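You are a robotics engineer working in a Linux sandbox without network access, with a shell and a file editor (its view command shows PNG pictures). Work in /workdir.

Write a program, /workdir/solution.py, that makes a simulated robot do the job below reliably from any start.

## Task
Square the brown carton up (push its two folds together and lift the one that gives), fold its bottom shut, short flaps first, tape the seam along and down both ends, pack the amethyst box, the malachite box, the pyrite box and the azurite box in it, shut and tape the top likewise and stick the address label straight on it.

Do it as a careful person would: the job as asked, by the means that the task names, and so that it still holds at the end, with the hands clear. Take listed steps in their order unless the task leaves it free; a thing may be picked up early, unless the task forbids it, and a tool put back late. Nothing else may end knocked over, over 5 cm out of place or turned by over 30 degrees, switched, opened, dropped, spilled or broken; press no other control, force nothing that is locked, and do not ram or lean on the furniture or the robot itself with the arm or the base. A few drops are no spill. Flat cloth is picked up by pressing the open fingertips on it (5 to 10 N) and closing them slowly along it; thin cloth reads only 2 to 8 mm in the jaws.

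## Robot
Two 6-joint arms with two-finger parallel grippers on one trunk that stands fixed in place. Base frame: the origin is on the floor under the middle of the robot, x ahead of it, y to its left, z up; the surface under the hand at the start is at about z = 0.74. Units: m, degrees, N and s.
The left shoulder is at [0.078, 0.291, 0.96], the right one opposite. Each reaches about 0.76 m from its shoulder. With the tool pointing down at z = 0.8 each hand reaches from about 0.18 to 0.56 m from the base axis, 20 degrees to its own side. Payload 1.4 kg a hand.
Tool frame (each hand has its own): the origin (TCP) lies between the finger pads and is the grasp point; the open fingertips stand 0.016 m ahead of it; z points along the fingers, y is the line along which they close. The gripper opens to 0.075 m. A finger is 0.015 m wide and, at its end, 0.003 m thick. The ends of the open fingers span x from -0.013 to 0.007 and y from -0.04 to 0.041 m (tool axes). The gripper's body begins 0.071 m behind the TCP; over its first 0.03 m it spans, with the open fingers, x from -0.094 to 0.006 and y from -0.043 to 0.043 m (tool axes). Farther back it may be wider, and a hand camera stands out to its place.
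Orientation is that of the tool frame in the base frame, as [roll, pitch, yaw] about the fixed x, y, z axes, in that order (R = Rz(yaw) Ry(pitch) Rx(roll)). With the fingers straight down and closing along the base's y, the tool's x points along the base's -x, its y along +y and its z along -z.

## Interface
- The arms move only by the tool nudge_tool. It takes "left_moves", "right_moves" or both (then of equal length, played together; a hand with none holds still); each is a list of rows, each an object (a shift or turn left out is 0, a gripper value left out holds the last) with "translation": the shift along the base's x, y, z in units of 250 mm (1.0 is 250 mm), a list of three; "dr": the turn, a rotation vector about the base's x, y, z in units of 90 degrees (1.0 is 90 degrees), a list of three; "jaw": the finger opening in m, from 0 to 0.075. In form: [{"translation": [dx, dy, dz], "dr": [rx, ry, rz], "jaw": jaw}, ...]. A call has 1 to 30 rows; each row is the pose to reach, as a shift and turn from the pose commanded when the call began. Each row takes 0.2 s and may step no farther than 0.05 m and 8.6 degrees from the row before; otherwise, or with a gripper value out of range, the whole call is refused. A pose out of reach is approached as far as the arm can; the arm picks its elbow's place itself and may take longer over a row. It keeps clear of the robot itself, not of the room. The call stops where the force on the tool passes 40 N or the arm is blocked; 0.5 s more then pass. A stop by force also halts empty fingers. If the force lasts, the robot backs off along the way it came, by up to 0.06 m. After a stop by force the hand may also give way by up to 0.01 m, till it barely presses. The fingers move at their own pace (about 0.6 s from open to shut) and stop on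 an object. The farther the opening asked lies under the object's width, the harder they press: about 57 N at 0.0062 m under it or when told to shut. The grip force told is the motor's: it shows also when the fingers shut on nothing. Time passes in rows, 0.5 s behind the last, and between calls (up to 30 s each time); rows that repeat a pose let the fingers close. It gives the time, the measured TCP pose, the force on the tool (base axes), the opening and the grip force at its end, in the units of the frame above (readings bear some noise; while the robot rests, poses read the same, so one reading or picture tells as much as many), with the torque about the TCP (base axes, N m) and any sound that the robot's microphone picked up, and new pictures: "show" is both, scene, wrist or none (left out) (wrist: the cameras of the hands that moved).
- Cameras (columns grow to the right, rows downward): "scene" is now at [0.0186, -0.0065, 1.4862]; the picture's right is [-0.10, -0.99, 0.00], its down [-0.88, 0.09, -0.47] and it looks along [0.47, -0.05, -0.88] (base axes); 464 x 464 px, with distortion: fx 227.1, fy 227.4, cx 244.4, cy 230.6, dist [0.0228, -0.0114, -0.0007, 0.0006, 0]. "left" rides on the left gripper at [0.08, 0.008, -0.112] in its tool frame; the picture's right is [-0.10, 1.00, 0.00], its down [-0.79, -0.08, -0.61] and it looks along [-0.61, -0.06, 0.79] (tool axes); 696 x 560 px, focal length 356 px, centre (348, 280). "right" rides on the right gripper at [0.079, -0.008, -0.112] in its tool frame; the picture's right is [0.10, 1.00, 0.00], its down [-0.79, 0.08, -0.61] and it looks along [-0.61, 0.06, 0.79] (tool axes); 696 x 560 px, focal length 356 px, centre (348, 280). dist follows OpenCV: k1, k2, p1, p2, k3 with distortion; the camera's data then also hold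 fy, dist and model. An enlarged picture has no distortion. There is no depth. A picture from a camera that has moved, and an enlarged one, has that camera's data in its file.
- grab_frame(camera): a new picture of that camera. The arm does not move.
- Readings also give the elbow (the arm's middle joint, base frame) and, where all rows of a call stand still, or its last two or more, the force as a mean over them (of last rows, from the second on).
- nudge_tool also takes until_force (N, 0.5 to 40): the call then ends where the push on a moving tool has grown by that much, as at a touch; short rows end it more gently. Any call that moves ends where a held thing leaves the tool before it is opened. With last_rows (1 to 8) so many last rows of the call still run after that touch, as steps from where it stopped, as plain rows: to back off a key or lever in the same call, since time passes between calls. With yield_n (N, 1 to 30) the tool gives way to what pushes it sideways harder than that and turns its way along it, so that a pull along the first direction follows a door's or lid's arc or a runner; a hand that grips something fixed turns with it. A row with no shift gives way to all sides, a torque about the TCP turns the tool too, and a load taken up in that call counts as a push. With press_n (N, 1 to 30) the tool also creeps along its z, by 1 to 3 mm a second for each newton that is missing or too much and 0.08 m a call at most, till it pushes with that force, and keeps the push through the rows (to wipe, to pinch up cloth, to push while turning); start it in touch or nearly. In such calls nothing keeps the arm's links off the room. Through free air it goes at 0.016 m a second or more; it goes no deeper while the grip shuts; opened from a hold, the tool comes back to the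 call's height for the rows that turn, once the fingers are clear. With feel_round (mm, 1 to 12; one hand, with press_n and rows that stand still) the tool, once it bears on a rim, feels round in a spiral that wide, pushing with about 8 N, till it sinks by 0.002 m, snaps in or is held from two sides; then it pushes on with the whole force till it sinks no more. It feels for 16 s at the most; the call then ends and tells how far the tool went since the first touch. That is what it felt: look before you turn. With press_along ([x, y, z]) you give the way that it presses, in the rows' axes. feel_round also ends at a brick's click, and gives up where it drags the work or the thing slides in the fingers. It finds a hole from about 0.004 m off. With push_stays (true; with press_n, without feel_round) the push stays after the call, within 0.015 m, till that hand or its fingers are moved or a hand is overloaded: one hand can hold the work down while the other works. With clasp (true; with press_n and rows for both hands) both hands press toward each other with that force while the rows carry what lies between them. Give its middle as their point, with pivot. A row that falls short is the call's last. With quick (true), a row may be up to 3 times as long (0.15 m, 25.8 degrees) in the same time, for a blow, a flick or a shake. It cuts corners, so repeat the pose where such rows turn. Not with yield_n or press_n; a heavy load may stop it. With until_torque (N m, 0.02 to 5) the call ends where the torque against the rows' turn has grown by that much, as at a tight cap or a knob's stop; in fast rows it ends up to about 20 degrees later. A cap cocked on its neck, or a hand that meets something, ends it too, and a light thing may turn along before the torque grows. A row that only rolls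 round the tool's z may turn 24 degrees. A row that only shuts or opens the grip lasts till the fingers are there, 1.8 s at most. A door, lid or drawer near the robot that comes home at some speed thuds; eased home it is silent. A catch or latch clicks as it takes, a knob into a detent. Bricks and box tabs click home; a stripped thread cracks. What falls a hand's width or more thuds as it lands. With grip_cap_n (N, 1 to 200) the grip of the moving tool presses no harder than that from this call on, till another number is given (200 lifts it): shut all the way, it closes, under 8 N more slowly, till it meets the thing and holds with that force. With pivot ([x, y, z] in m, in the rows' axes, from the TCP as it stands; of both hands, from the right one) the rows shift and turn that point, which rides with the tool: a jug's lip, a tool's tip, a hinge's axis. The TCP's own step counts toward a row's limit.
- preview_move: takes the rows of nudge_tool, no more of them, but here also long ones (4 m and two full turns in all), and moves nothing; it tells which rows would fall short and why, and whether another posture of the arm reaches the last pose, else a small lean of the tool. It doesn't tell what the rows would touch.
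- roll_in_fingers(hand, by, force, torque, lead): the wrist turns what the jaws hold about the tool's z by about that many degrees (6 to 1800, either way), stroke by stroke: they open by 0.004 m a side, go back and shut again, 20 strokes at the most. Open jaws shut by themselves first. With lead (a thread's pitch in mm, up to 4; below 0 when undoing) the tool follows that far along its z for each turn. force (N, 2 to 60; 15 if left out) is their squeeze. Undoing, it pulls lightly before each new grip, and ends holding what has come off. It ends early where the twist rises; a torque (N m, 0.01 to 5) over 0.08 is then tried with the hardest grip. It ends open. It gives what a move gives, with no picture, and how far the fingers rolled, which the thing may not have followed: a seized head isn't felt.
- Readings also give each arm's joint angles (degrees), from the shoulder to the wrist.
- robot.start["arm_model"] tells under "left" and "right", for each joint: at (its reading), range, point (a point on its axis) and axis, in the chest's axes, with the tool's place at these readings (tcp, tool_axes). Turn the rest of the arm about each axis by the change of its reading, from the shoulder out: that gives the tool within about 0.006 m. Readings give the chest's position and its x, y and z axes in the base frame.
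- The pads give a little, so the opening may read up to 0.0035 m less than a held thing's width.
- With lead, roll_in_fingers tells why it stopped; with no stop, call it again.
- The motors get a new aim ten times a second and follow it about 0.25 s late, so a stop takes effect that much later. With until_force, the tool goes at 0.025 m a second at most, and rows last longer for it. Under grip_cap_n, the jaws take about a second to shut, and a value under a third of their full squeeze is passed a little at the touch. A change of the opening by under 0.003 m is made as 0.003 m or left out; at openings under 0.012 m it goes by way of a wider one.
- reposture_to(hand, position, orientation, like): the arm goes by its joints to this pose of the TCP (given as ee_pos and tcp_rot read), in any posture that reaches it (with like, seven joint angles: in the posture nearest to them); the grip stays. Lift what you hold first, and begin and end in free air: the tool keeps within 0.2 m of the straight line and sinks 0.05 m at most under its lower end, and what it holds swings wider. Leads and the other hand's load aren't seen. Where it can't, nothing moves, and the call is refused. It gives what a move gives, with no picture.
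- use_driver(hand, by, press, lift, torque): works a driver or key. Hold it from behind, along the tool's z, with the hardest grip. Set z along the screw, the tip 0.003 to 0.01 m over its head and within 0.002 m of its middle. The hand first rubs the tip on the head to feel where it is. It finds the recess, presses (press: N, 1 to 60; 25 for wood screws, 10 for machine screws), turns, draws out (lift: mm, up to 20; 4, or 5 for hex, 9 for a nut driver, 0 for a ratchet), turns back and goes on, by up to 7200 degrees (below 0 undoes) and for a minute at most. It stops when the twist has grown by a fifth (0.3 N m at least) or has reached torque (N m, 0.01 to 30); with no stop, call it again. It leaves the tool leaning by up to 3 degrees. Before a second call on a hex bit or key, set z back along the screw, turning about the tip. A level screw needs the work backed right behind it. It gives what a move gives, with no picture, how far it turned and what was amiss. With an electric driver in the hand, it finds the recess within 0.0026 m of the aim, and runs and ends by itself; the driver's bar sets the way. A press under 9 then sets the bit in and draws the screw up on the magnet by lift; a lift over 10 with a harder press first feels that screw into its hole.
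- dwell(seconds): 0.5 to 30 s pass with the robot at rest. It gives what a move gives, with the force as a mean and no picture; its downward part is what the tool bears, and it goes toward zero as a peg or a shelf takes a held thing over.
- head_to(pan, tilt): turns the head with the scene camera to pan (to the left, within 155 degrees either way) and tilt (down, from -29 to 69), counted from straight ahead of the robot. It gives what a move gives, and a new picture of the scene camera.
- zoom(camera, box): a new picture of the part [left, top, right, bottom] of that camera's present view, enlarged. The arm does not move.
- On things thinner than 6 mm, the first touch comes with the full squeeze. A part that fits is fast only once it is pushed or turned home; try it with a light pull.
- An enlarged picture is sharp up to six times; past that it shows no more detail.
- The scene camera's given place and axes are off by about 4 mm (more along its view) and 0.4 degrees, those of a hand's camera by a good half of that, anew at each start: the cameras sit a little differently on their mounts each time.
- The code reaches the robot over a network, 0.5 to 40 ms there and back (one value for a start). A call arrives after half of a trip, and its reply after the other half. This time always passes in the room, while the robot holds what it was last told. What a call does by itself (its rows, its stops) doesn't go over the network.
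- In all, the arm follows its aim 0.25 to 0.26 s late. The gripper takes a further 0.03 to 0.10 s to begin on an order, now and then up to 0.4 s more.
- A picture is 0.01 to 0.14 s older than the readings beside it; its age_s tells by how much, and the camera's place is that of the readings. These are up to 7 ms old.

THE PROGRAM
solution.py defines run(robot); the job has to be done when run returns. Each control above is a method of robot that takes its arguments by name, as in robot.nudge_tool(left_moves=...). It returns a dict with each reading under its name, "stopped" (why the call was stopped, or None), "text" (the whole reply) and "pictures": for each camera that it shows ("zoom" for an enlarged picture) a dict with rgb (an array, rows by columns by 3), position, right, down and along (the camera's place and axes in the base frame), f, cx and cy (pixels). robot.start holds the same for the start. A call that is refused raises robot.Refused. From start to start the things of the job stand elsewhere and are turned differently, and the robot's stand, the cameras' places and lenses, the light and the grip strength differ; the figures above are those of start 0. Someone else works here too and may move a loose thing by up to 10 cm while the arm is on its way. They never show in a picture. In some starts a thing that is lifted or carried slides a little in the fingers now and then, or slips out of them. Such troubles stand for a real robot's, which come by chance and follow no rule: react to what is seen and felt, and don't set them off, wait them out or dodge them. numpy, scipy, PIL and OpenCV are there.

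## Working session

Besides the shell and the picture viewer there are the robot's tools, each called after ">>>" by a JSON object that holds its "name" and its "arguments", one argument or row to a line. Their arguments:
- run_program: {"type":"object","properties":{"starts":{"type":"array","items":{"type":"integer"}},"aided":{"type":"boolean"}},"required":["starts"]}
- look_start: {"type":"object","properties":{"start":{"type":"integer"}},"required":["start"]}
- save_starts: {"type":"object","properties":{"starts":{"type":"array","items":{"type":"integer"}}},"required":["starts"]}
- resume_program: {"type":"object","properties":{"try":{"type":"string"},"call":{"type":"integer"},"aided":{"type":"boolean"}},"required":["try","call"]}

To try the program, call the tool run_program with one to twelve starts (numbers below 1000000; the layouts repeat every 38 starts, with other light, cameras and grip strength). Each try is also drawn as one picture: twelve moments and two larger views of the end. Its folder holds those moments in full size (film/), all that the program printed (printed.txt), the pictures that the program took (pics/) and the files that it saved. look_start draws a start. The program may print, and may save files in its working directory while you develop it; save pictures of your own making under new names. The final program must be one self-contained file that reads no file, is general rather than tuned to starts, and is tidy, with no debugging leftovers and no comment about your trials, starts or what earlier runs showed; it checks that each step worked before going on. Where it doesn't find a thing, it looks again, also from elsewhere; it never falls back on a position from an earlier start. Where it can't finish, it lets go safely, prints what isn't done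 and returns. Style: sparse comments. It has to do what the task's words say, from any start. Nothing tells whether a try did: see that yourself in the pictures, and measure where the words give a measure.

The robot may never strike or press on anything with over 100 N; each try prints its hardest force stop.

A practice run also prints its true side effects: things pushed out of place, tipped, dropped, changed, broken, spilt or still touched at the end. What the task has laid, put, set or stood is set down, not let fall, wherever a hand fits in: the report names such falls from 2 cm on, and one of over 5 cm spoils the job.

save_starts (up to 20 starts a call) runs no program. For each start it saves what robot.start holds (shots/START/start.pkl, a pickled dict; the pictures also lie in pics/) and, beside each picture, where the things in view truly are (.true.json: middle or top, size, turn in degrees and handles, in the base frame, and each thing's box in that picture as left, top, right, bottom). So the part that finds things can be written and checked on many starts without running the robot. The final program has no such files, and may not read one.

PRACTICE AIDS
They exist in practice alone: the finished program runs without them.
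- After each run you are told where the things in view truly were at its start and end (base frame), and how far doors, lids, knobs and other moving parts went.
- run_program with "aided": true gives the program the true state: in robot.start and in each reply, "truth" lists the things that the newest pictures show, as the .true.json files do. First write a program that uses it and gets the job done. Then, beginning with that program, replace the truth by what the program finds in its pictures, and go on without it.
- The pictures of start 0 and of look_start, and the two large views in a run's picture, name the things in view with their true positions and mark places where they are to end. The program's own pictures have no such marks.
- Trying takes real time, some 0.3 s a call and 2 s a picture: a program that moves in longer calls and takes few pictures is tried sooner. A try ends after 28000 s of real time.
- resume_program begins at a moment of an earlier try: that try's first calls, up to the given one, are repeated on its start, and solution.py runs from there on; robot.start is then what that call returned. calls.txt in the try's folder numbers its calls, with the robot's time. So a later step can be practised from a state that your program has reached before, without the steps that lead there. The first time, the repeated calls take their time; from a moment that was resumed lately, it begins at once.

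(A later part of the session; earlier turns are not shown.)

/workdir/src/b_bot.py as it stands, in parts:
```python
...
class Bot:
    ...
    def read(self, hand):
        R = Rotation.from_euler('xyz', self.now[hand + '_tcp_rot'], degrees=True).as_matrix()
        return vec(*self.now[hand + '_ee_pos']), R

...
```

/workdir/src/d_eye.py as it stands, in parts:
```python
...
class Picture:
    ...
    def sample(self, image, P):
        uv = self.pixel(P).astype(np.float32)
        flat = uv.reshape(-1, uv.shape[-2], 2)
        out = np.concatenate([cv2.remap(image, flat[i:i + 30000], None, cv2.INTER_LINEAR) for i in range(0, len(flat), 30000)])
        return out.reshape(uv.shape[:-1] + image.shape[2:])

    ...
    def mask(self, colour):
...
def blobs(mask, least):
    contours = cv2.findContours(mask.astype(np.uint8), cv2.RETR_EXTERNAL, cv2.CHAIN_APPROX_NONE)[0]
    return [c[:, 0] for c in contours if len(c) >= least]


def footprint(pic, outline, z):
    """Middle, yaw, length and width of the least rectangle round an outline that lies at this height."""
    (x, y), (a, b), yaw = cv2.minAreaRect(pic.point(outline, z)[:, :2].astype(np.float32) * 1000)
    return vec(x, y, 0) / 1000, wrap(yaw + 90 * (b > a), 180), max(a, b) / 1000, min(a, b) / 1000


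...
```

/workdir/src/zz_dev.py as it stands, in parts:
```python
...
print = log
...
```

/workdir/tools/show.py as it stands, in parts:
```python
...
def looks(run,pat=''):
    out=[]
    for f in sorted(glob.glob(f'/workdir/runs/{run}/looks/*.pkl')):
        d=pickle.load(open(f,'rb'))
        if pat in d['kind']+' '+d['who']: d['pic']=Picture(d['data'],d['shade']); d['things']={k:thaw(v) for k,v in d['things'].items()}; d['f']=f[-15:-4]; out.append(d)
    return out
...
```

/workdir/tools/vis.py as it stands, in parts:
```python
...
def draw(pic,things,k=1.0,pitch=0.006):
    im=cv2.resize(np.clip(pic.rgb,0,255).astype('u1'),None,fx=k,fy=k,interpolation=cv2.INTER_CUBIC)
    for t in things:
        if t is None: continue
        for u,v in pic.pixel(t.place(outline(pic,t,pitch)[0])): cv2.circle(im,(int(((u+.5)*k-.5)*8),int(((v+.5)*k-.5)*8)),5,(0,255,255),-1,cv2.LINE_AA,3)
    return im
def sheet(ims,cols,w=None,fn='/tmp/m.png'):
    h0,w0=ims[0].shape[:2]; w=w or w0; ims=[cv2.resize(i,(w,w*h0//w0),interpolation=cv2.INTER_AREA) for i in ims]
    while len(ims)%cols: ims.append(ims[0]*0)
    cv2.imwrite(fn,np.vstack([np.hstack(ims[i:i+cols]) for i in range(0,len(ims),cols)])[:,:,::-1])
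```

```bash
cd /workdir && sed -n '/^== 6/,/^== 9/p' runs/092_start2/log.txt | cut -c1-150 | head -70; cat tools/show.py tools/vis.py
```

```text
== 6 tape_end t=248.8
   gun 0.68 [24 -5 7] 4
   gun 0.78 [-11 -12 -1] 0
  285 see stroke<tape_end bo[454 -44] y1 s-3 sc0.48 err[-2 -8] C[448 -42 859] y-89 t90 W? B98/101/44/38 T?/-0/?/?
  297 see stroke<tape_end bo[456 -43] y1 s-3 sc0.48 err[-2 -6] C[448 -42 859] y-89 t90 W91 B98/101/91/91 T?/?/0/?
   touch [51 48 38 31 27 27]
   roller [27 -23 0] [20 -19 12]
  360 see end_is_taped<tape_end bo[457 -43] y2 s-3 sc0.44 err  y-89 t90 W? B?/?/?/? T?/?/?/?
   wall 0.012 -0.026 ......#############################............................
  TROUBLE: the tape did not take
  367 see recognise<recover bo[457 -43] y2 s-3 sc0.44 err  y-89 t90 W? B?/?/?/? T?/?/?/?
  367 see recognise<recover bo[457 -42] y2 s-3 sc0.38 err  y-89 t90 W? B?/?/?/? T?/?/?/?
  367 see recognise<recover bo[457 -43] y2 s-3 sc0.40 err  y-89 t90 W? B?/?/?/? T?/?/?/?
  367 see recognise<recover bo[457 -43] y2 s-3 sc0.44 err  y-89 t90 W? B?/?/?/? T?/?/?/?
   gun 0.76 [3 -7 0] 7
  387 see stroke<tape_end bo[456 -42] y2 s-3 sc0.43 err[-2 -6] C[448 -42 859] y-89 t90 W? B98/105/91/91 T?/-0/?/?
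  399 see stroke<tape_end bo[454 -42] y3 s-3 sc0.41 err[-2 -6] C[446 -42 859] y-89 t90 W91 B98/105/91/91 T0/?/?/?
  399 see stroke<tape_end bo[454 -42] y2 s-3 sc0.42 err[-2 -6] C[446 -42 859] y-89 t90 W91 B98/105/91/91 T0/?/?/?
   touch [53 50 40 33 27 26 26]
   roller [22 -22 0] [15 -19 10]
  TROUBLE: the roller slid off the end
  448 see recognise<recover bo[454 -43] y2 s-3 sc0.44 err  y-89 t90 W? B?/?/?/? T?/?/?/?
  448 see recognise<recover bo[455 -42] y3 s-3 sc0.37 err  y-89 t90 W? B?/?/?/? T?/?/?/?
  448 see recognise<recover bo[454 -42] y2 s-3 sc0.41 err  y-89 t90 W? B?/?/?/? T?/?/?/?
  448 see recognise<recover bo[454 -43] y2 s-3 sc0.44 err  y-89 t90 W? B?/?/?/? T?/?/?/?
   gun 0.75 [2 -6 1] 6
  467 see stroke<tape_end bo[455 -43] y1 s-3 sc0.44 err[-0 -6] C[446 -42 859] y-89 t90 W? B98/105/91/91 T?/-0/?/?
  479 see stroke<tape_end bo[453 -43] y2 s-3 sc0.41 err[-1 -7] C[444 -42 859] y-89 t90 W91 B98/105/91/91 T0/?/?/?
  479 see stroke<tape_end bo[452 -42] y2 s-3 sc0.43 err[-1 -5] C[444 -42 859] y-89 t90 W91 B98/105/91/91 T0/?/?/?
   touch [52 49 40 34 26 21 21 21]
   roller [19 -19 0] [15 -17 5]
  544 see end_is_taped<tape_end bo[453 -43] y1 s-3 sc0.44 err  y-89 t90 W? B?/?/?/? T?/?/?/?
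   wall 0.012 -0.012 ############################............................
   seam 0.47 0.52 0.53 0.55 0.57 0.59 0.59 0.61
== 7 turn_round t=544.4
  551 see hover<turn_round bo[424 -44] y6 s-3 sc0.27 err[-30 -8] C[445 -42 859] y-89 t90 W91 B98/105/91/91 T?/?/1/1
  551 see hover<turn_round bo[426 -44] y5 s-3 sc0.30 err[-28 -8] C[445 -42 859] y-89 t90 W91 B98/105/91/91 T?/?/1/1
  TROUBLE: the carton is not as expected
  564 see recognise<recover bo[452 -43] y2 s-3 sc0.43 err  y-89 t90 W? B?/?/?/? T?/?/?/?
  564 see recognise<recover bo[453 -42] y3 s-3 sc0.37 err  y-89 t90 W? B?/?/?/? T?/?/?/?
  564 see recognise<recover bo[452 -43] y1 s-3 sc0.40 err  y-89 t90 W? B?/?/?/? T?/?/?/?
  564 see recognise<recover bo[452 -43] y2 s-3 sc0.43 err  y-89 t90 W? B?/?/?/? T?/?/?/?
  564 see taped_yaw<turn_round bo[453 -44] y1 s-3 sc0.44 err  y-89 t90 W? B?/?/?/? T?/?/?/?
   seam 0.59 0.6
  564 see taped_yaw<turn_round bo[452 -43] y2 s-3 sc0.44 err  y-89 t90 W? B?/?/?/? T?/?/?/?
   seam 0.58 0.6
  570 see hover<turn_round bo[424 -44] y6 s-3 sc0.27 err[-30 -8] C[445 -42 859] y-89 t90 W91 B98/105/91/91 T?/?/1/1
  570 see hover<turn_round bo[425 -46] y4 s-3 sc0.30 err[-29 -9] C[445 -42 859] y-89 t90 W91 B98/105/91/91 T?/?/1/1
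  TROUBLE: the carton is not as expected
  583 see recognise<recover bo[453 -43] y2 s-3 sc0.44 err  y-89 t90 W? B?/?/?/? T?/?/?/?
  583 see recognise<recover bo[453 -42] y3 s-3 sc0.37 err  y-89 t90 W? B?/?/?/? T?/?/?/?
  583 see recognise<recover bo[452 -43] y1 s-3 sc0.41 err  y-89 t90 W? B?/?/?/? T?/?/?/?
  583 see recognise<recover bo[453 -43] y2 s-3 sc0.44 err  y-89 t90 W? B?/?/?/? T?/?/?/?
  584 see taped_yaw<turn_round bo[453 -43] y1 s-3 sc0.44 err  y-89 t90 W? B?/?/?/? T?/?/?/?
   seam 0.59 0.59
  584 see taped_yaw<turn_round bo[453 -43] y2 s-3 sc0.44 err  y-89 t90 W? B?/?/?/? T?/?/?/?
   seam 0.59 0.6
  590 see hover<turn_round bo[424 -45] y6 s-3 sc0.27 err[-30 -8] C[445 -42 859] y-89 t90 W91 B98/105/91/91 T?/?/1/1
  590 see hover<turn_round bo[426 -45] y5 s-3 sc0.31 err[-28 -9] C[445 -42 859] y-89 t90 W91 B98/105/91/91 T?/?/1/1
  TROUBLE: the carton is not as expected
  603 see recognise<recover bo[452 -43] y2 s-3 sc0.44 err  y-89 t90 W? B?/?/?/? T?/?/?/?
  603 see recognise<recover bo[453 -42] y3 s-3 sc0.38 err  y-89 t90 W? B?/?/?/? T?/?/?/?
  603 see recognise<recover bo[453 -43] y2 s-3 sc0.41 err  y-89 t90 W? B?/?/?/? T?/?/?/?
  603 see recognise<recover bo[452 -43] y2 s-3 sc0.44 err  y-89 t90 W? B?/?/?/? T?/?/?/?
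  604 see taped_yaw<turn_round bo[453 -43] y2 s-3 sc0.44 err  y-89 t90 W? B?/?/?/? T?/?/?/?
   seam 0.59 0.6
  604 see taped_yaw<turn_round bo[452 -43] y2 s-3 sc0.44 err  y-89 t90 W? B?/?/?/? T?/?/?/?
   seam 0.59 0.59
  610 see hover<turn_round bo[423 -45] y7 s-3 sc0.27 err[-31 -8] C[445 -42 859] y-89 t90 W91 B98/105/91/91 T?/?/1/1
  610 see hover<turn_round bo[426 -45] y5 s-3 sc0.31 err[-28 -8] C[445 -42 859] y-89 t90 W91 B98/105/91/91 T?/?/1/1
# show.py RUN pattern [indices...] : saved looks with the believed things drawn in
import sys
exec(open('/workdir/tools/vis.py').read())
def thaw(o): return globals()[o[1]](**{k:v for k,v in o[2].items() if k not in('swing','front')}) if o else None
def looks(run,pat=''):
    out=[]
    for f in sorted(glob.glob(f'/workdir/runs/{run}/looks/*.pkl')):
        d=pickle.load(open(f,'rb'))
        if pat in d['kind']+' '+d['who']: d['pic']=Picture(d['data'],d['shade']); d['things']={k:thaw(v) for k,v in d['things'].items()}; d['f']=f[-15:-4]; out.append(d)
    return out
if __name__=='__main__' and len(sys.argv)>1:
    ls=looks(sys.argv[1],sys.argv[2]); print(len(ls)); ls=[ls[int(i)] for i in sys.argv[3:]] or ls
    print([(d['f'],d['who'][:14]) for d in ls])
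    ims=[cv2.resize(draw(d['pic'],[] if os.environ.get('P') else d['things'].values()),(560,500)) for d in ls] if (os:=__import__('os')) else 0
    sheet(ims,min(3,len(ims)),int(os.environ.get('W',460)))
import glob,pickle,time,sys,json
exec(''.join(open(f).read() for f in sorted(glob.glob('/workdir/src/[a-x]*.py'))))
np.set_printoptions(precision=4,suppress=True,linewidth=200)
def draw(pic,things,k=1.0,pitch=0.006):
    im=cv2.resize(np.clip(pic.rgb,0,255).astype('u1'),None,fx=k,fy=k,interpolation=cv2.INTER_CUBIC)
    for t in things:
        if t is None: continue
        for u,v in pic.pixel(t.place(outline(pic,t,pitch)[0])): cv2.circle(im,(int(((u+.5)*k-.5)*8),int(((v+.5)*k-.5)*8)),5,(0,255,255),-1,cv2.LINE_AA,3)
    return im
def sheet(ims,cols,w=None,fn='/tmp/m.png'):
    h0,w0=ims[0].shape[:2]; w=w or w0; ims=[cv2.resize(i,(w,w*h0//w0),interpolation=cv2.INTER_AREA) for i in ims]
    while len(ims)%cols: ims.append(ims[0]*0)
    cv2.imwrite(fn,np.vstack([np.hstack(ims[i:i+cols]) for i in range(0,len(ims),cols)])[:,:,::-1])
```

```bash
cd /workdir && cat > /tmp/a.py <<'E'
import sys; sys.argv=sys.argv[:1]
exec(open('tools/show.py').read())
a=looks('092_start2','hover<turn_round'); b=looks('092_start33','turn_upright'); c=looks('092_start2','right end_is_taped'); d=looks('092_start33','turn_round')
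print([x['f']+x['who'][:30] for x in b[:6]],[x['f']+x['who'][:30] for x in d[:6]])
ls=[a[0],a[-1],b[0],b[1],d[0],c[0]]
sheet([cv2.resize(draw(x['pic'],[x['things']['carton']]),(560,520)) for x in ls],3,520)
E
python3 /tmp/a.py; sed -n '/^== 7/,$p' runs/092_start33/log.txt | cut -c1-150 | grep -v recognise | head -30
```

```text
['00516.4_055see_carton<recognise<lay_down<', '00516.4_056see_carton<recognise<lay_down<', '00529.5_057see_carton<hover<raise_up<turn', '00531.6_058see_carton<hover<raise_up<turn', '00556.8_059see_carton<recognise<raise_up<', '00556.8_060see_carton<recognise<raise_up<'] ['00356.7_032see_carton<hover<turn_round', '00356.7_033see_carton<hover<turn_round', '00370.9_038see_carton<taped_yaw<turn_roun', '00370.9_039see_carton<taped_yaw<turn_roun', '00377.8_040see_carton<hover<turn_round', '00377.8_041see_carton<hover<turn_round']
== 7 turn_round t=350.3
  357 see hover<turn_round bo[382 -59] y-3 s-3 sc0.29 err[-24 5] C[400 -67 859] y-92 t90 W87 B100/100/91/91 T?/?/1/2
  357 see hover<turn_round bo[380 -69] y-1 s-3 sc0.30 err[-26 -4] C[400 -67 859] y-92 t90 W87 B100/100/91/91 T?/?/1/2
  TROUBLE: the carton is not as expected
  371 see taped_yaw<turn_round bo[404 -65] y-2 s-3 sc0.47 err  y-92 t90 W? B?/100/?/? T?/-0/?/?
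   seam 0.56 0.59
  371 see taped_yaw<turn_round bo[404 -66] y-2 s-3 sc0.47 err  y-92 t90 W? B?/100/?/? T?/-0/?/?
   seam 0.56 0.59
  378 see hover<turn_round bo[407 -63] y-4 s-3 sc0.41 err[1 2] C[400 -67 859] y-92 t90 W87 B100/100/91/91 T?/?/1/2
  378 see hover<turn_round bo[380 -69] y-1 s-3 sc0.30 err[-26 -5] C[400 -67 859] y-92 t90 W87 B100/100/91/91 T?/?/1/2
  395 see taped_yaw<turn_round bo[406 -60] y2 s-3 sc0.44 err  y92 t90 W87 B100/?/?/? T0/?/?/?
   seam -0.01 -0.01
== 8 tape_end t=395.4
   gun 0.76 [0 -11 -3] 2
  413 see stroke<tape_end bo[405 -61] y2 s-3 sc0.43 err[-1 3] C[401 -66 859] y92 t90 W87 B100/100/91/91 T0/?/?/?
  413 see stroke<tape_end bo[406 -61] y3 s-3 sc0.45 err[-1 3] C[401 -66 859] y92 t90 W87 B100/100/91/91 T0/?/?/?
  427 see stroke<tape_end bo[406 -60] y1 s-3 sc0.42 err[0 3] C[400 -66 859] y92 t90 W87 B100/100/91/91 T?/-0/?/?
  427 see stroke<tape_end bo[407 -62] y1 s-3 sc0.45 err[1 1] C[400 -66 859] y92 t90 W87 B100/100/91/91 T?/-0/?/?
   touch [50 49 40 33 25 23 23]
   roller [10 -8 0] [6 -5 8]
  492 see end_is_taped<tape_end bo[404 -64] y2 s-3 sc0.39 err  y92 t90 W87 B101/?/?/? T0/?/?/?
  492 see end_is_taped<tape_end bo[404 -64] y2 s-3 sc0.42 err  y92 t90 W87 B101/?/?/? T0/?/?/?
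   wall 0.004 -0.014 ...##############################........................
   seam 0.46 0.49 0.5 0.53 0.53 0.56 0.57 0.6
== 9 turn_upright t=492.1
  498 see hover<take_by_ends<lay_dow bo[404 -64] y2 s-3 sc0.40 err[0 -0] C[398 -66 859] y92 t90 W87 B101/100/91/90 T0/-0/?/?
  498 see hover<take_by_ends<lay_dow bo[404 -64] y2 s-3 sc0.43 err[-0 -0] C[398 -66 859] y92 t90 W87 B101/100/91/90 T0/-0/?/?
   tip -39 54 C[399 -68 859] y92 t90 W87 B101/100/?/90 T0/-0/?/-1
  530 see hover<raise_up<turn_uprigh ly[422 -100] y3 s0 sc0.46 err[41 0] C[376 -103 790] y93 t90 W87 B99/97/?/? T0/1/1/-1
  532 see hover<raise_up<turn_uprigh ly[421 -99] y3 s0 sc0.48 err[40 1] C[376 -103 790] y93 t90 W87 B99/?/?/90 T0/1/1/-1
```

View /tmp/m.png

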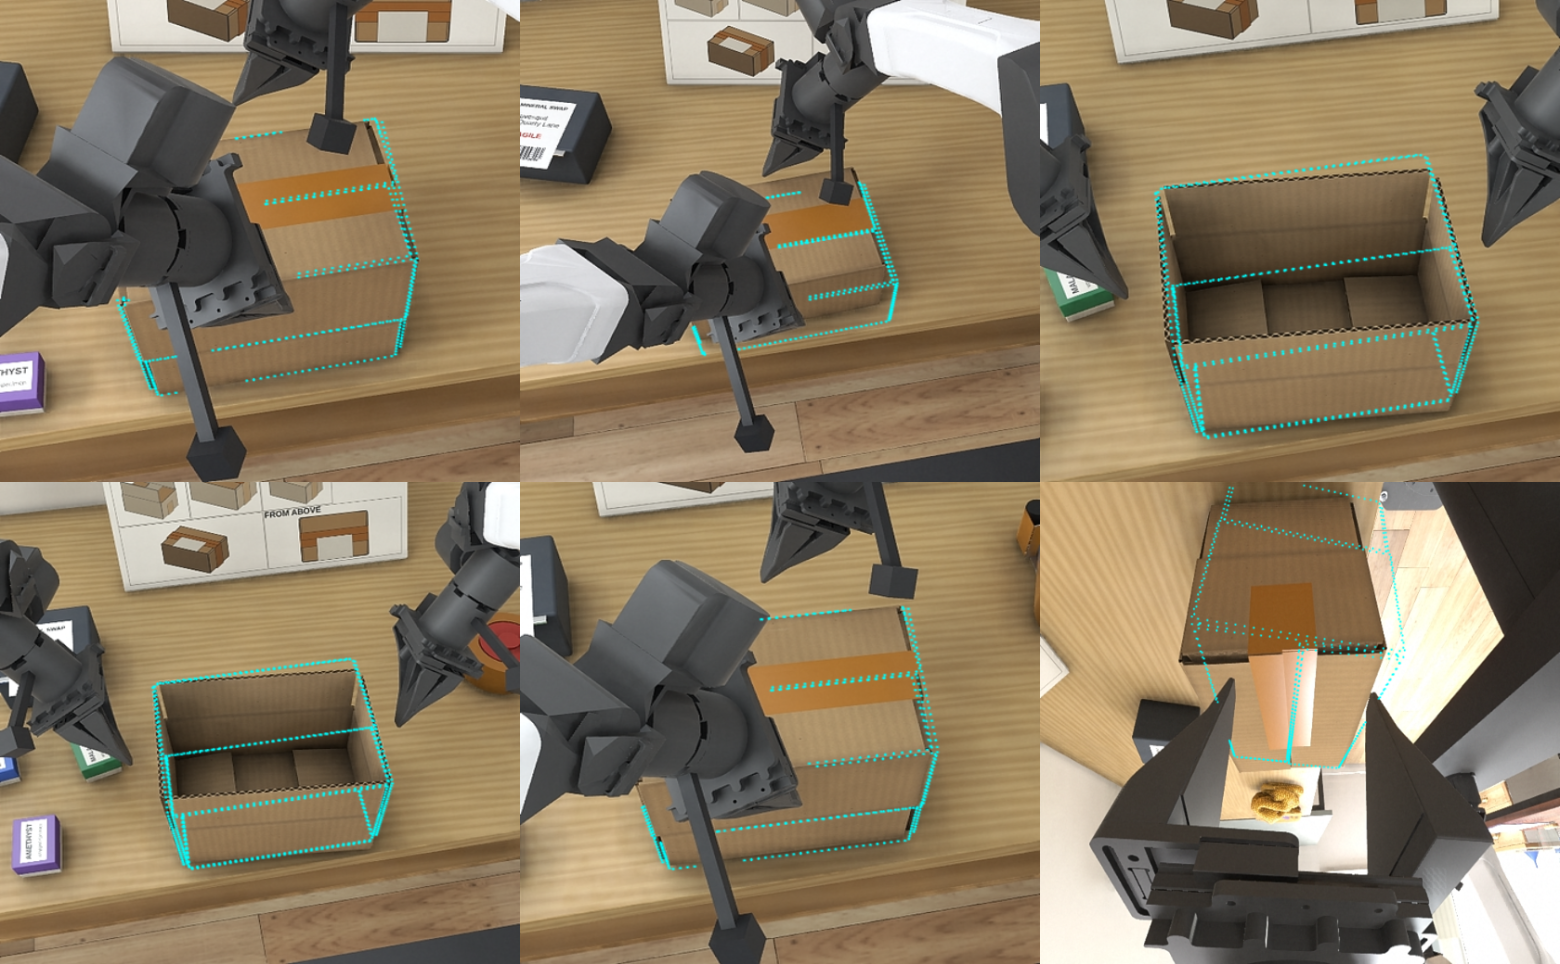

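```bash
cd /workdir && for s in 2 8 14 21 25 33; do echo "## $s"; grep -E "touch|roller|TROUBLE: the roller" runs/092_start$s/log.txt | cut -c1-90 | paste -sd' ' | sed 's/  */ /g; s/TROUBLE: the roller slid off the end/SLID/g; s/touch/\ntouch/g'; done; awk '$1>=1200 && $1<=1275' runs/092_start25/moves.txt | cut -c1-170 | tail -42
```

```text
## 2
 
touch [51 48 38 31 27 27] roller [27 -23 0] [20 -19 12] 
touch [53 50 40 33 27 26 26] roller [22 -22 0] [15 -19 10] SLID 
touch [52 49 40 34 26 21 21 21] roller [19 -19 0] [15 -17 5] 
touch [50 48 38 32 26 24 24] roller [21 -20 0] [15 -18 8] 
touch [52 50 43 35 28 22 22 21] roller [19 -20 0] [16 -18 6] 
touch [53 50 43 35 27 22 21 21] roller [20 -20 0] [17 -19 5]
## 8
 
touch [49 46 37 30 23 15 8 7 6] roller [-2 17 0] [3 13 -9] 
touch [51 47 38 31 23 17 10 10 9] roller [-10 20 0] [-7 17 -6]
## 14
 
touch [45 42 33 27 20 13 6 0 -1 -1] roller [-22 -0 0] [-12 -6 -17] 
touch [46 43 34 29 19 14 5 1 1 -0] roller [-15 -1 0] [-6 -7 -16]
## 21
 TROUBLE: the roller of the tape gun is not to be seen 
touch [52 50 38 37 37] roller [29 -24 0] [18 -14 22] SLID 
touch [49 47 39 38 38] roller [30 -24 0] [19 -15 22] SLID 
touch [53 50 42 35 35 35] roller [28 -22 0] [18 -14 20] 
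touch [56 50 43 37 38 38] roller [32 -22 0] [20 -13 22] 
touch [53 51 43 38 39 39] roller [30 -24 0] [18 -15 23] 
touch [54 52 42 39 39] roller [31 -24 0] [20 -16 24]
## 25
 
touch [53 50 42 39 39] roller [24 -5 0] [12 4 24] SLID 
touch [52 51 43 38 38 38] roller [23 -5 0] [11 3 23] 
touch [52 49 40 38 38] roller [26 -2 0] [15 7 23] 
touch [53 51 43 37 37 37] roller [20 -3 0] [10 5 22] SLID 
touch [54 52 44 36 36 36] roller [19 -2 0] [9 5 21] SLID 
touch [53 51 42 36 33 33] roller [19 -1 0] [11 5 18] 
touch [55 53 43 37 35 35] roller [21 0 0] [11 7 20] SLID 
touch [51 50 42 35 33 34] roller [20 1 0] [12 7 18] SLID 
touch [53 51 42 35 33 34] roller [20 1 0] [12 7 18] SLID 
touch [52 51 42 36 35 35] roller [22 0 0] [12 6 20] SLID 
touch [54 52 44 38 33 33 34] roller [22 1 0] [13 7 18] SLID
## 33
 
touch [51 49 40 32 27 28] roller [11 -7 0] [4 -3 12] 
touch [50 49 40 33 25 23 23] roller [10 -8 0] [6 -5 8]
1200 settle<take_gun<tape_end r[411 -520 815] e[1 -1 0] w60  C[364 -55 838] y-84 t90 W? B?/90/?/? T?/101/91/91 
1201 take_gun<tape_end r[419 -527 787] e[1 0 1] w60   y-84 t90 W? B?/90/?/? T?/101/?/? 
1202 take_gun<tape_end r[420 -528 762] e[2 -1 2] w60   y-84 t90 W? B?/90/?/? T?/101/?/? 
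1204 grip<take_gun<tape_end r[421 -529 763] e[2 -1 3] w22   y-84 t90 W? B?/90/?/? T?/101/?/? 
1205 take_gun<tape_end r[422 -529 788] e[-8 -4 -19] w22 R[381 174 -34]  y-84 t90 W? B?/90/?/? T?/101/?/? 
1211 travel<travel<stroke<tape_end r[420 -316 1088] e[-4 -2 -34] w22 R[212 5 56] C[364 -55 790] y-84 t90 W? B?/90/90/? T109/101/91/91 
1213 stroke<tape_end r[416 -276 1008] e[-7 -2 -36] w22 R[172 5 -25] C[364 -55 790] y-84 t90 W? B?/90/90/90 T?/101/91/91 
1218 travel<travel<stroke<tape_end l[375 -43 916] e[-1 2 -3] w75 R[172 7 -25] C[364 -55 790] y-84 t90 W91 B90/?/?/90 T109/101/91/91 
1218 settle<stroke<tape_end l[377 -45 920] e[1 -0 1] w75 R[172 7 -25] C[364 -55 790] y-84 t90 W91 B90/?/?/? T109/101/91/91 
1224 stroke<tape_end l[363 -23 838] e[36 -39 62] w38 R[172 6 -25] C[364 -55 790] y-84 t90 W91 B90/?/?/90 T108/101/91/91 
1225 stroke<tape_end r[413 -264 1091] e[-4 -1 -39] w22 R[160 5 59] C[364 -55 790] y-84 t90 W91 B90/?/?/90 T108/101/91/91 
1227 find_bias<stroke<tape_end r[423 -153 1086] e[-4 -2 -35] w22 R[48 24 55] C[364 -55 790] y-84 t90 W91 B90/?/?/90 T108/101/91/91 
1227 find_bias<stroke<tape_end r[425 -152 1084] e[-3 -1 -29] w22 R[47 27 53] C[364 -55 790] y-84 t90 W91 B90/?/?/90 T108/101/91/91 
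1228 find_bias<stroke<tape_end r[424 -152 1075] e[-3 -2 -32] w22 R[47 26 43] C[364 -55 790] y-84 t90 W91 B90/?/?/90 T108/102/91/91 
1229 find_bias<stroke<tape_end r[424 -152 1069] e[-4 -2 -31] w22 R[47 26 37] C[364 -55 790] y-84 t90 W91 B90/?/?/90 T108/102/91/91 
1230 find_bias<stroke<tape_end r[425 -152 1066] e[-3 -2 -27] w22 R[46 30 35] C[364 -55 790] y-84 t90 W91 B90/?/?/90 T108/102/91/91 
1230 find_bias<stroke<tape_end r[426 -151 1066] e[-3 -1 -20] w22 R[43 34 35] C[364 -55 790] y-84 t90 W91 B90/?/?/90 T108/102/91/91 
1232 find_bias<stroke<tape_end r[415 -273 1094] e[-2 0 -36] w22 R[168 7 62] C[364 -55 790] y-84 t90 W91 B90/?/?/90 T108/102/91/91 
1234 stroke<tape_end r[425 -246 1029] e[-5 -1 -35] w22 R[143 19 -3] C[364 -55 790] y-84 t90 W91 B90/?/?/90 T108/102/91/91 
1234 bring<stroke<tape_end r[423 -232 1014] e[-6 -1 -34] w22 l[363 -23 837] e[35 -39 62] w37 R[128 19 -18] C[364 -55 790] y-84 t90 W91 B90/?/?/90 T108/102/91/91 
1235 bring<stroke<tape_end r[416 -235 1003] e[-6 -2 -36] w22 l[363 -23 837] e[35 -39 62] w37 R[131 11 -29] C[364 -55 790] y-84 t90 W91 B90/?/?/90 T108/103/91/91 
1238 stroke<tape_end r[413 -213 1013] e[-1 -36 -53] w22 l[363 -26 840] e[23 -5 51] w37 R[104 10 -18] C[364 -55 790] y-84 t90 W91 B90/?/?/90 T107/103/91/91 
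1240 stroke<tape_end r[414 -213 1051] e[2 -35 -58] w22 l[363 -26 840] e[23 -5 51] w37 R[104 8 20] C[364 -55 790] y-84 t90 W91 B90/?/?/90 T107/103/91/91 
1243 stroke<tape_end r[415 -218 1093] e[-2 -1 -40] w22 l[364 -23 838] e[36 -39 63] w37 R[112 11 61] C[364 -55 790] y-84 t90 W91 B90/?/?/90 T107/104/91/91 
1244 bring<stroke<tape_end r[411 -192 1090] e[-3 -1 -31] w22 l[364 -23 838] e[36 -39 63] w37 R[86 10 58] C[364 -55 790] y-84 t90 W91 B90/?/?/90 T107/104/91/91 
1244 bring<stroke<tape_end r[412 -194 1080] e[-5 -0 -32] w22 l[364 -23 838] e[36 -39 63] w37 R[88 10 49] C[364 -55 790] y-84 t90 W91 B90/?/?/90 T107/104/91/91 
1247 stroke<tape_end r[396 -202 1014] e[-7 -3 -25] w22 l[364 -23 838] e[36 -39 63] w37 R[116 -44 -16] C[364 -55 790] y-84 t90 W91 B90/?/?/90 T107/104/91/91 
1249 draw_back<try_to<let_go_safely l[367 -25 845] e[3 -2 1] w35 R[116 -44 -16] C[364 -55 790] y-84 t90 W91 B90/?/?/90 T107/105/91/91 
1251 draw_back<try_to<let_go_safely l[363 6 879] e[0 0 -5] w35 R[116 -44 -16] C[364 -55 790] y-84 t90 W91 B90/?/?/90 T107/105/91/91 
1252 draw_back<try_to<let_go_safely l[363 6 920] e[1 1 -4] w35 R[116 -44 -16] C[364 -55 790] y-84 t90 W91 B90/?/?/90 T107/105/91/91 
1253 draw_back<try_to<let_go_safely r[388 -203 1023] e[-8 -1 -24] w22 R[121 -70 -2] C[364 -55 790] y-84 t90 W91 B90/?/?/90 T107/105/91/91 
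1261 travel<travel<put_gun<try_to<l r[416 -522 787] e[-7 -5 -14] w22 R[377 175 -36] C[364 -55 790] y-84 t90 W91 B90/?/?/90 T107/105/91/91 
1261 travel<travel<put_gun<try_to<l r[416 -522 787] e[-7 -5 -14] w22 R[377 175 -36] C[364 -55 790] y-84 t90 W91 B90/?/?/90 T107/105/91/91 
1263 put_gun<try_to<let_go_safely<r r[417 -523 763] e[6 -3 8] w22 R[378 176 -59] C[364 -55 790] y-84 t90 W91 B90/?/?/90 T107/105/91/91 
1265 grip<put_gun<try_to<let_go_saf r[414 -520 757] e[3 -1 3] w60  C[364 -55 790] y-84 t90 W91 B90/?/?/90 T107/105/91/91 
1266 put_gun<try_to<let_go_safely<r r[412 -517 809] e[2 2 -5] w60  C[364 -55 790] y-84 t90 W91 B90/?/?/90 T107/105/91/91 
1270 travel<travel<park<try_to<let_ l[162 482 932] e[5 -0 1] w35 r[164 -493 931] e[5 -2 1] w60   y-84 t90 W? B?/90/?/? T?/105/?/? 
1271 travel<travel<park<look_round< l[162 482 932] e[5 -0 1] w35 r[164 -493 931] e[5 -2 1] w60   y-84 t90 W? B?/90/?/? T?/105/?/? 
1272 travel<travel<park<tape_end l[162 482 931] e[5 -0 1] w35   y-84 t90 W? B?/90/?/? T?/105/?/? 
```

```bash
cd /workdir && cat > /tmp/a.py <<'E'
import sys; sys.argv=sys.argv[:1]
exec(open('tools/show.py').read())
g=[x for x in looks('092_start10','see_carton<fold_short_flaps')][0]
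h=looks('092_start14','search<look_round<pack')[2]
i=looks('092_start21','see_carton<stick_label')[0]
j=looks('092_start21','scene lay_label')[0]
l=[x for x in looks('092_start21','scene stroke<tape_end')][0]
k=looks('092_start21','see_carton<fold_long_flaps')[0]
ls=[g,h,i,j,l,k]
print([x['f']+x['who'][:30] for x in ls])
sheet([cv2.resize(draw(x['pic'],[x['things']['carton']] if x in (g,k) else []),(520,520)) for x in ls],3,520)
E
python3 /tmp/a.py; grep -E "short|see see_carton<fold|fold_short" runs/092_start10/log.txt | cut -c1-150 | head -8;  sed -n '/^== 5/,/^== 6/p' runs/092_start21/log.txt | cut -c1-150 | grep -v recogn;  sed -n '/^== 16/,$p' runs/092_start21/log.txt | cut -c1-150 | grep -v recogn | head -12
```

```text
['00192.1_022see_carton<fold_short_flaps', '00641.2_063search<look_round<pack', '01372.7_134see_carton<stick_label', '01343.8_133lay_label<stick_label', '00376.3_043stroke<tape_end', '00257.1_026see_carton<fold_long_flaps']
== 4 fold_short_flaps t=151.8
  156 see hover<fold_short_flaps bo[399 -76] y1 s0 sc0.53 err[1 -3] C[402 -74 857] y-89 t88 W90 B-0/0/0/-2 T-0/-0/?/?
  192 see fold_short_flaps bo[398 -75] y1 s0 sc0.49 err  y-88 t88 W? B?/99/0/? T?/0/?/?
   short [np.float64(4.0), np.float64(104.0)]
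  TROUBLE: a short flap is not down
  208 see hover<fold_short_flaps bo[398 -75] y1 s0 sc0.46 err[0 -2] C[402 -74 857] y-88 t88 W89 B100/99/0/-2 T0/0/?/?
  242 see fold_short_flaps bo[399 -73] y3 s-3 sc0.47 err  y-88 t88 W? B?/100/0/? T?/0/?/?
   short [np.float64(4.0), np.float64(100.0)]
== 5 fold_long_flaps t=210.9
   pinch 4.5 [(1.0, 5, 1), (-1.0, 30, 1)]
  217 see hover<fold_long_flaps bo[399 -117] y0 s-3 sc0.52 err[2 -0] C[400 -112 859] y-91 t90 W88 B100/98/-1/-1 T1/?/1/?
  257 see fold_long_flaps bo[405 -142] y-2 s-3 sc0.40 err[1 -1] C[408 -136 907] y-94 t90 W? B?/98/-1/40 T?/0/1/?
  257 see fold_long_flaps bo[404 -140] y-2 s-3 sc0.44 err[-0 0] C[408 -136 907] y-94 t90 W? B?/98/-1/40 T?/0/1/?
   long [np.float64(-2.0), np.float64(38.0)]
  TROUBLE: a long flap still stands up
   pinch 4.2 [(1.0, 0, 1), (-1.0, 30, 1)]
  274 see fold_long_flaps bo[404 -142] y-2 s-3 sc0.41 err[-0 -1] C[408 -136 907] y-94 t90 W? B?/98/-1/40 T?/0/1/?
  274 see fold_long_flaps bo[403 -141] y-2 s-3 sc0.44 err[-1 -0] C[408 -136 907] y-94 t90 W? B?/98/-1/40 T?/0/1/?
   long [np.float64(2.0), np.float64(38.0)]
  282 see hover<fold_long_flaps bo[404 -143] y-3 s-3 sc0.41 err[0 -2] C[408 -136 859] y-94 t90 W89 B100/98/-1/40 T1/?/1/0
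  282 see hover<fold_long_flaps bo[404 -141] y-2 s-3 sc0.44 err[-0 -0] C[408 -136 859] y-94 t90 W89 B100/98/-1/40 T1/?/1/0
  322 see fold_long_flaps bo[429 -141] y1 s-3 sc0.54 err  y-90 t90 W? B?/98/41/? T?/0/1/?
   long [np.float64(42.0), np.float64(40.0)]
== 6 tape_end t=322.4
== 16 stick_label t=1321.3
   label 0.73 [-7 8 11] 2
  1340 see lay_label<stick_label up[389 -117] y1 s0 sc0.42 err[2 -1] C[390 -110 790] y-88 t90 W90 B90/?/90/90 T104/103/91/91
  1340 see lay_label<stick_label up[387 -116] y2 s0 sc0.47 err[0 -1] C[390 -110 790] y-88 t90 W90 B90/?/90/90 T104/103/91/91
   twist 9.1
  1373 see stick_label up[387 -116] y2 s0 sc0.47 err[0 -0] C[390 -110 790] y-88 t90 W? B?/?/?/90 T?/103/?/91
   stuck ('[-6 -11 27]', 78)
  TROUBLE: the label is not straight on the carton
  1398 see stick_label up[387 -116] y2 s0 sc0.46 err[-0 -1] C[390 -110 790] y-88 t90 W? B?/?/?/90 T?/103/?/91
   stuck ('[-6 -11 27]', 78)
  TROUBLE: the label is not straight on the carton
  1421 see stick_label up[387 -116] y2 s0 sc0.47 err[-0 -1] C[390 -110 790] y-88 t90 W? B?/?/?/90 T?/102/?/91Traceback (most recent call last):
  File "/tmp/a.py", line 11, in <module>
    sheet([cv2.resize(draw(x['pic'],[x['things']['carton']] if x in (g,k) else []),(520,520)) for x in ls],3,520)
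                                                               ^^^^^^^^^^
ValueError: The truth value of an array with more than one element is ambiguous. Use a.any() or a.all()
```

View /tmp/m.png

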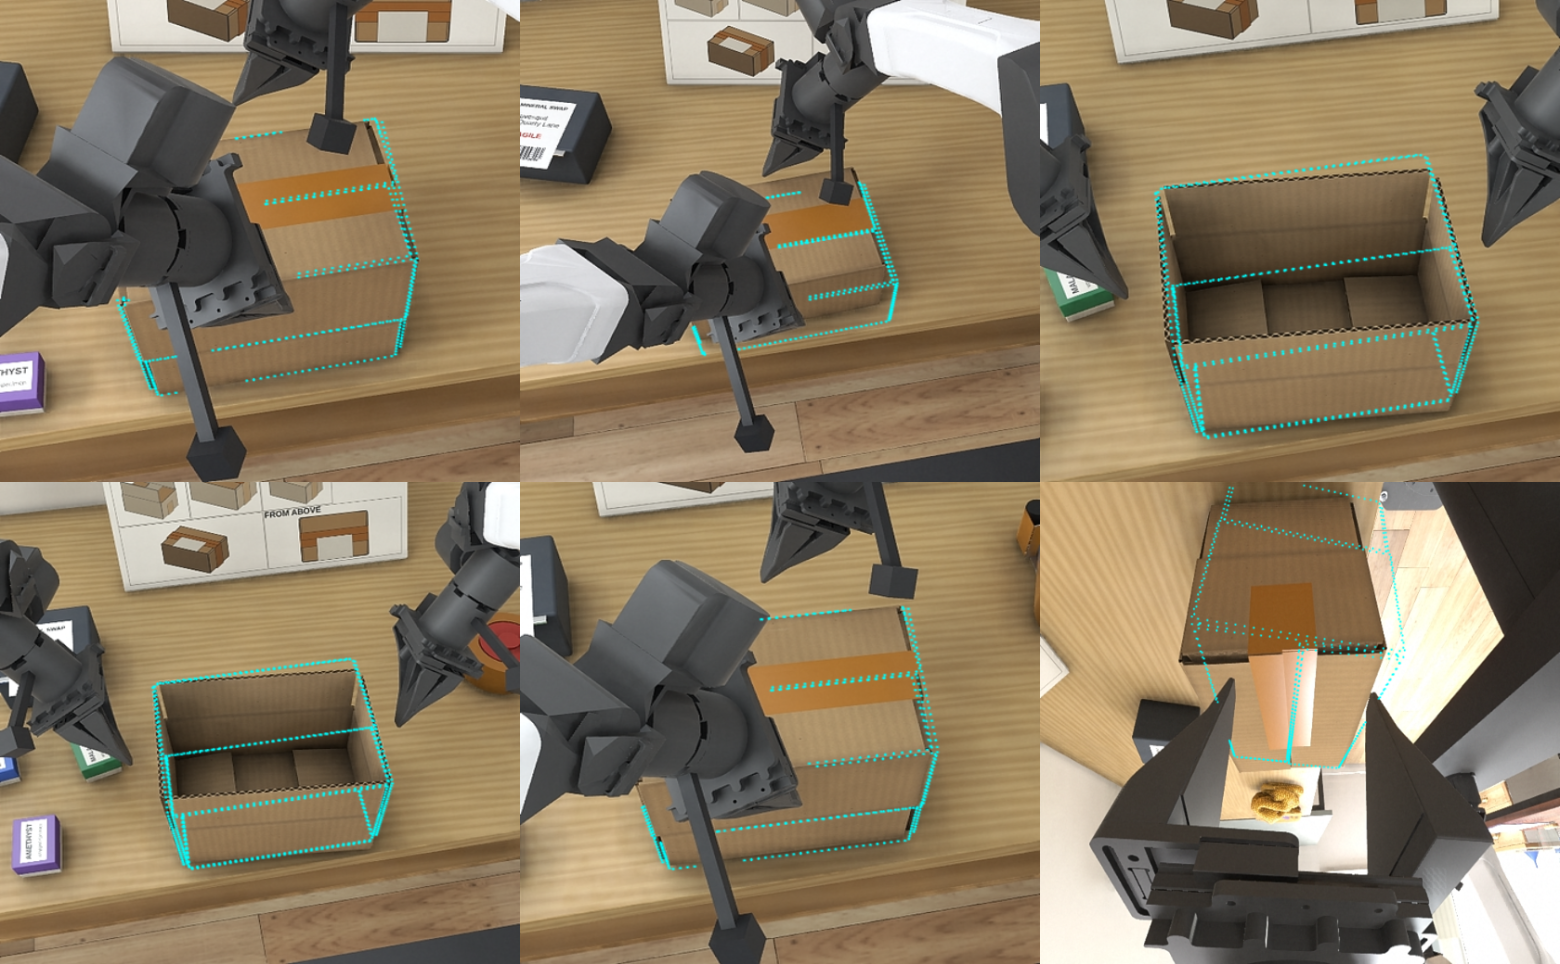

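```bash
cd /workdir && sed -i 's/if x in (g,k) else/if x is g or x is k else/' /tmp/a.py && python3 /tmp/a.py
```

```text
['00192.1_022see_carton<fold_short_flaps', '00641.2_063search<look_round<pack', '01372.7_134see_carton<stick_label', '01343.8_133lay_label<stick_label', '00376.3_043stroke<tape_end', '00257.1_026see_carton<fold_long_flaps']
```

View /tmp/m.png

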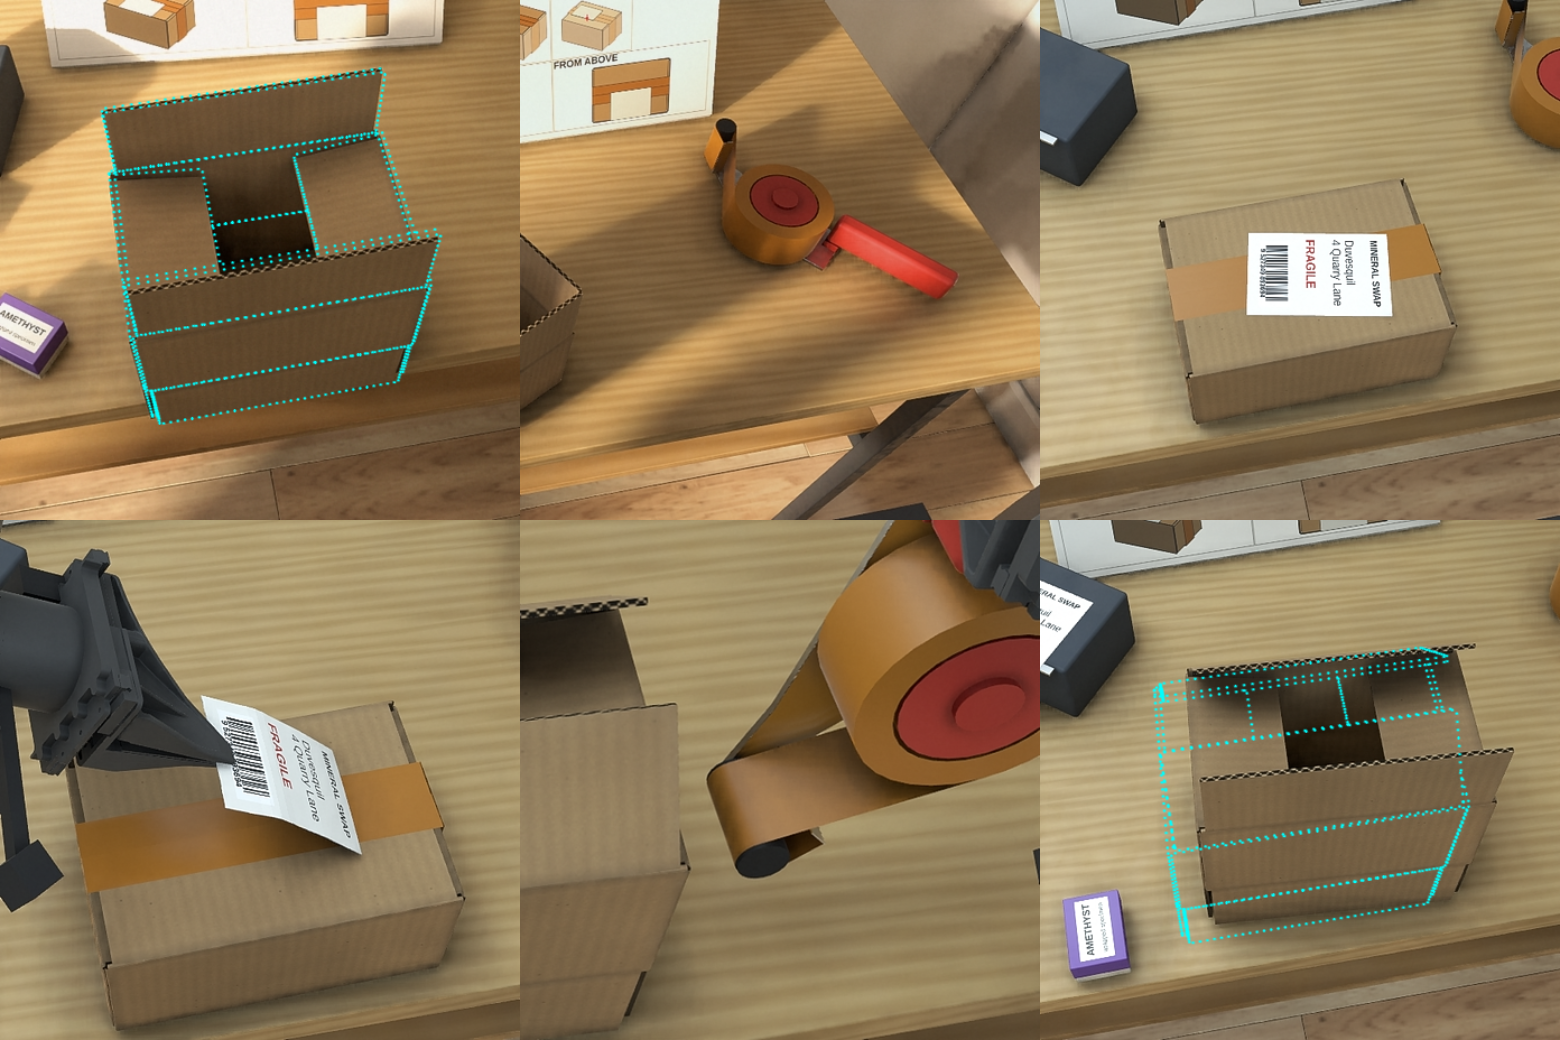

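```bash
cd /workdir && cat > /tmp/a.py <<'E'
import sys; sys.argv=sys.argv[:1]
exec(open('tools/show.py').read())
h=looks('092_start14','search<look_round<pack')[2]; pic=h['pic']
reds = blobs(cv2.morphologyEx(pic.mask('red').astype(np.uint8), cv2.MORPH_OPEN, np.ones((7, 7), np.uint8)), 60)
for r in reds: print(footprint(pic,r,0.795))
l=[x for x in looks('092_start21','scene stroke<tape_end')][0]; p=l['pic']; k=p.rgb.shape[0]/520
for u,v in ((242,338),(285,320),(215,300)): print([round(float(a[int(v*k),int(u*k)]),2) for a in (p.light,p.red,p.yellow)])
m=np.dstack([pic.mask('red')*255]*3).astype('u1')
black = (p.light < -0.8) & (np.abs(p.yellow) < 0.22) & (np.abs(p.red) < 0.2)
c=looks('092_start14','search<look_round<survey')[1]['pic']
g=np.stack(np.meshgrid(np.linspace(0.86,0.58,520),np.linspace(0.08,-0.36,820),indexing='ij'),-1); g=np.dstack([g,np.full(g.shape[:2],0.741)])
card=np.clip(c.sample(c.rgb,g),0,255).astype('u1')
cv2.imwrite('/tmp/m.png',np.hstack([card,cv2.resize(m,(400,520)),cv2.resize(np.dstack([black*255]*3).astype('u1'),(400,520))])[:,:,::-1])
E
python3 /tmp/a.py
```

```text
(array([ 0.4154, -0.563 ,  0.    ]), 42.620765686035156, 0.1334654541015625, 0.08198665618896485)
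(array([ 0.5169, -0.4954,  0.    ]), 80.04978942871094, 0.07146484375, 0.068606201171875)
[-1.21, 0.06, 0.05]
[-1.46, 0.54, 1.22]
[-0.49, 0.42, 0.84]
```

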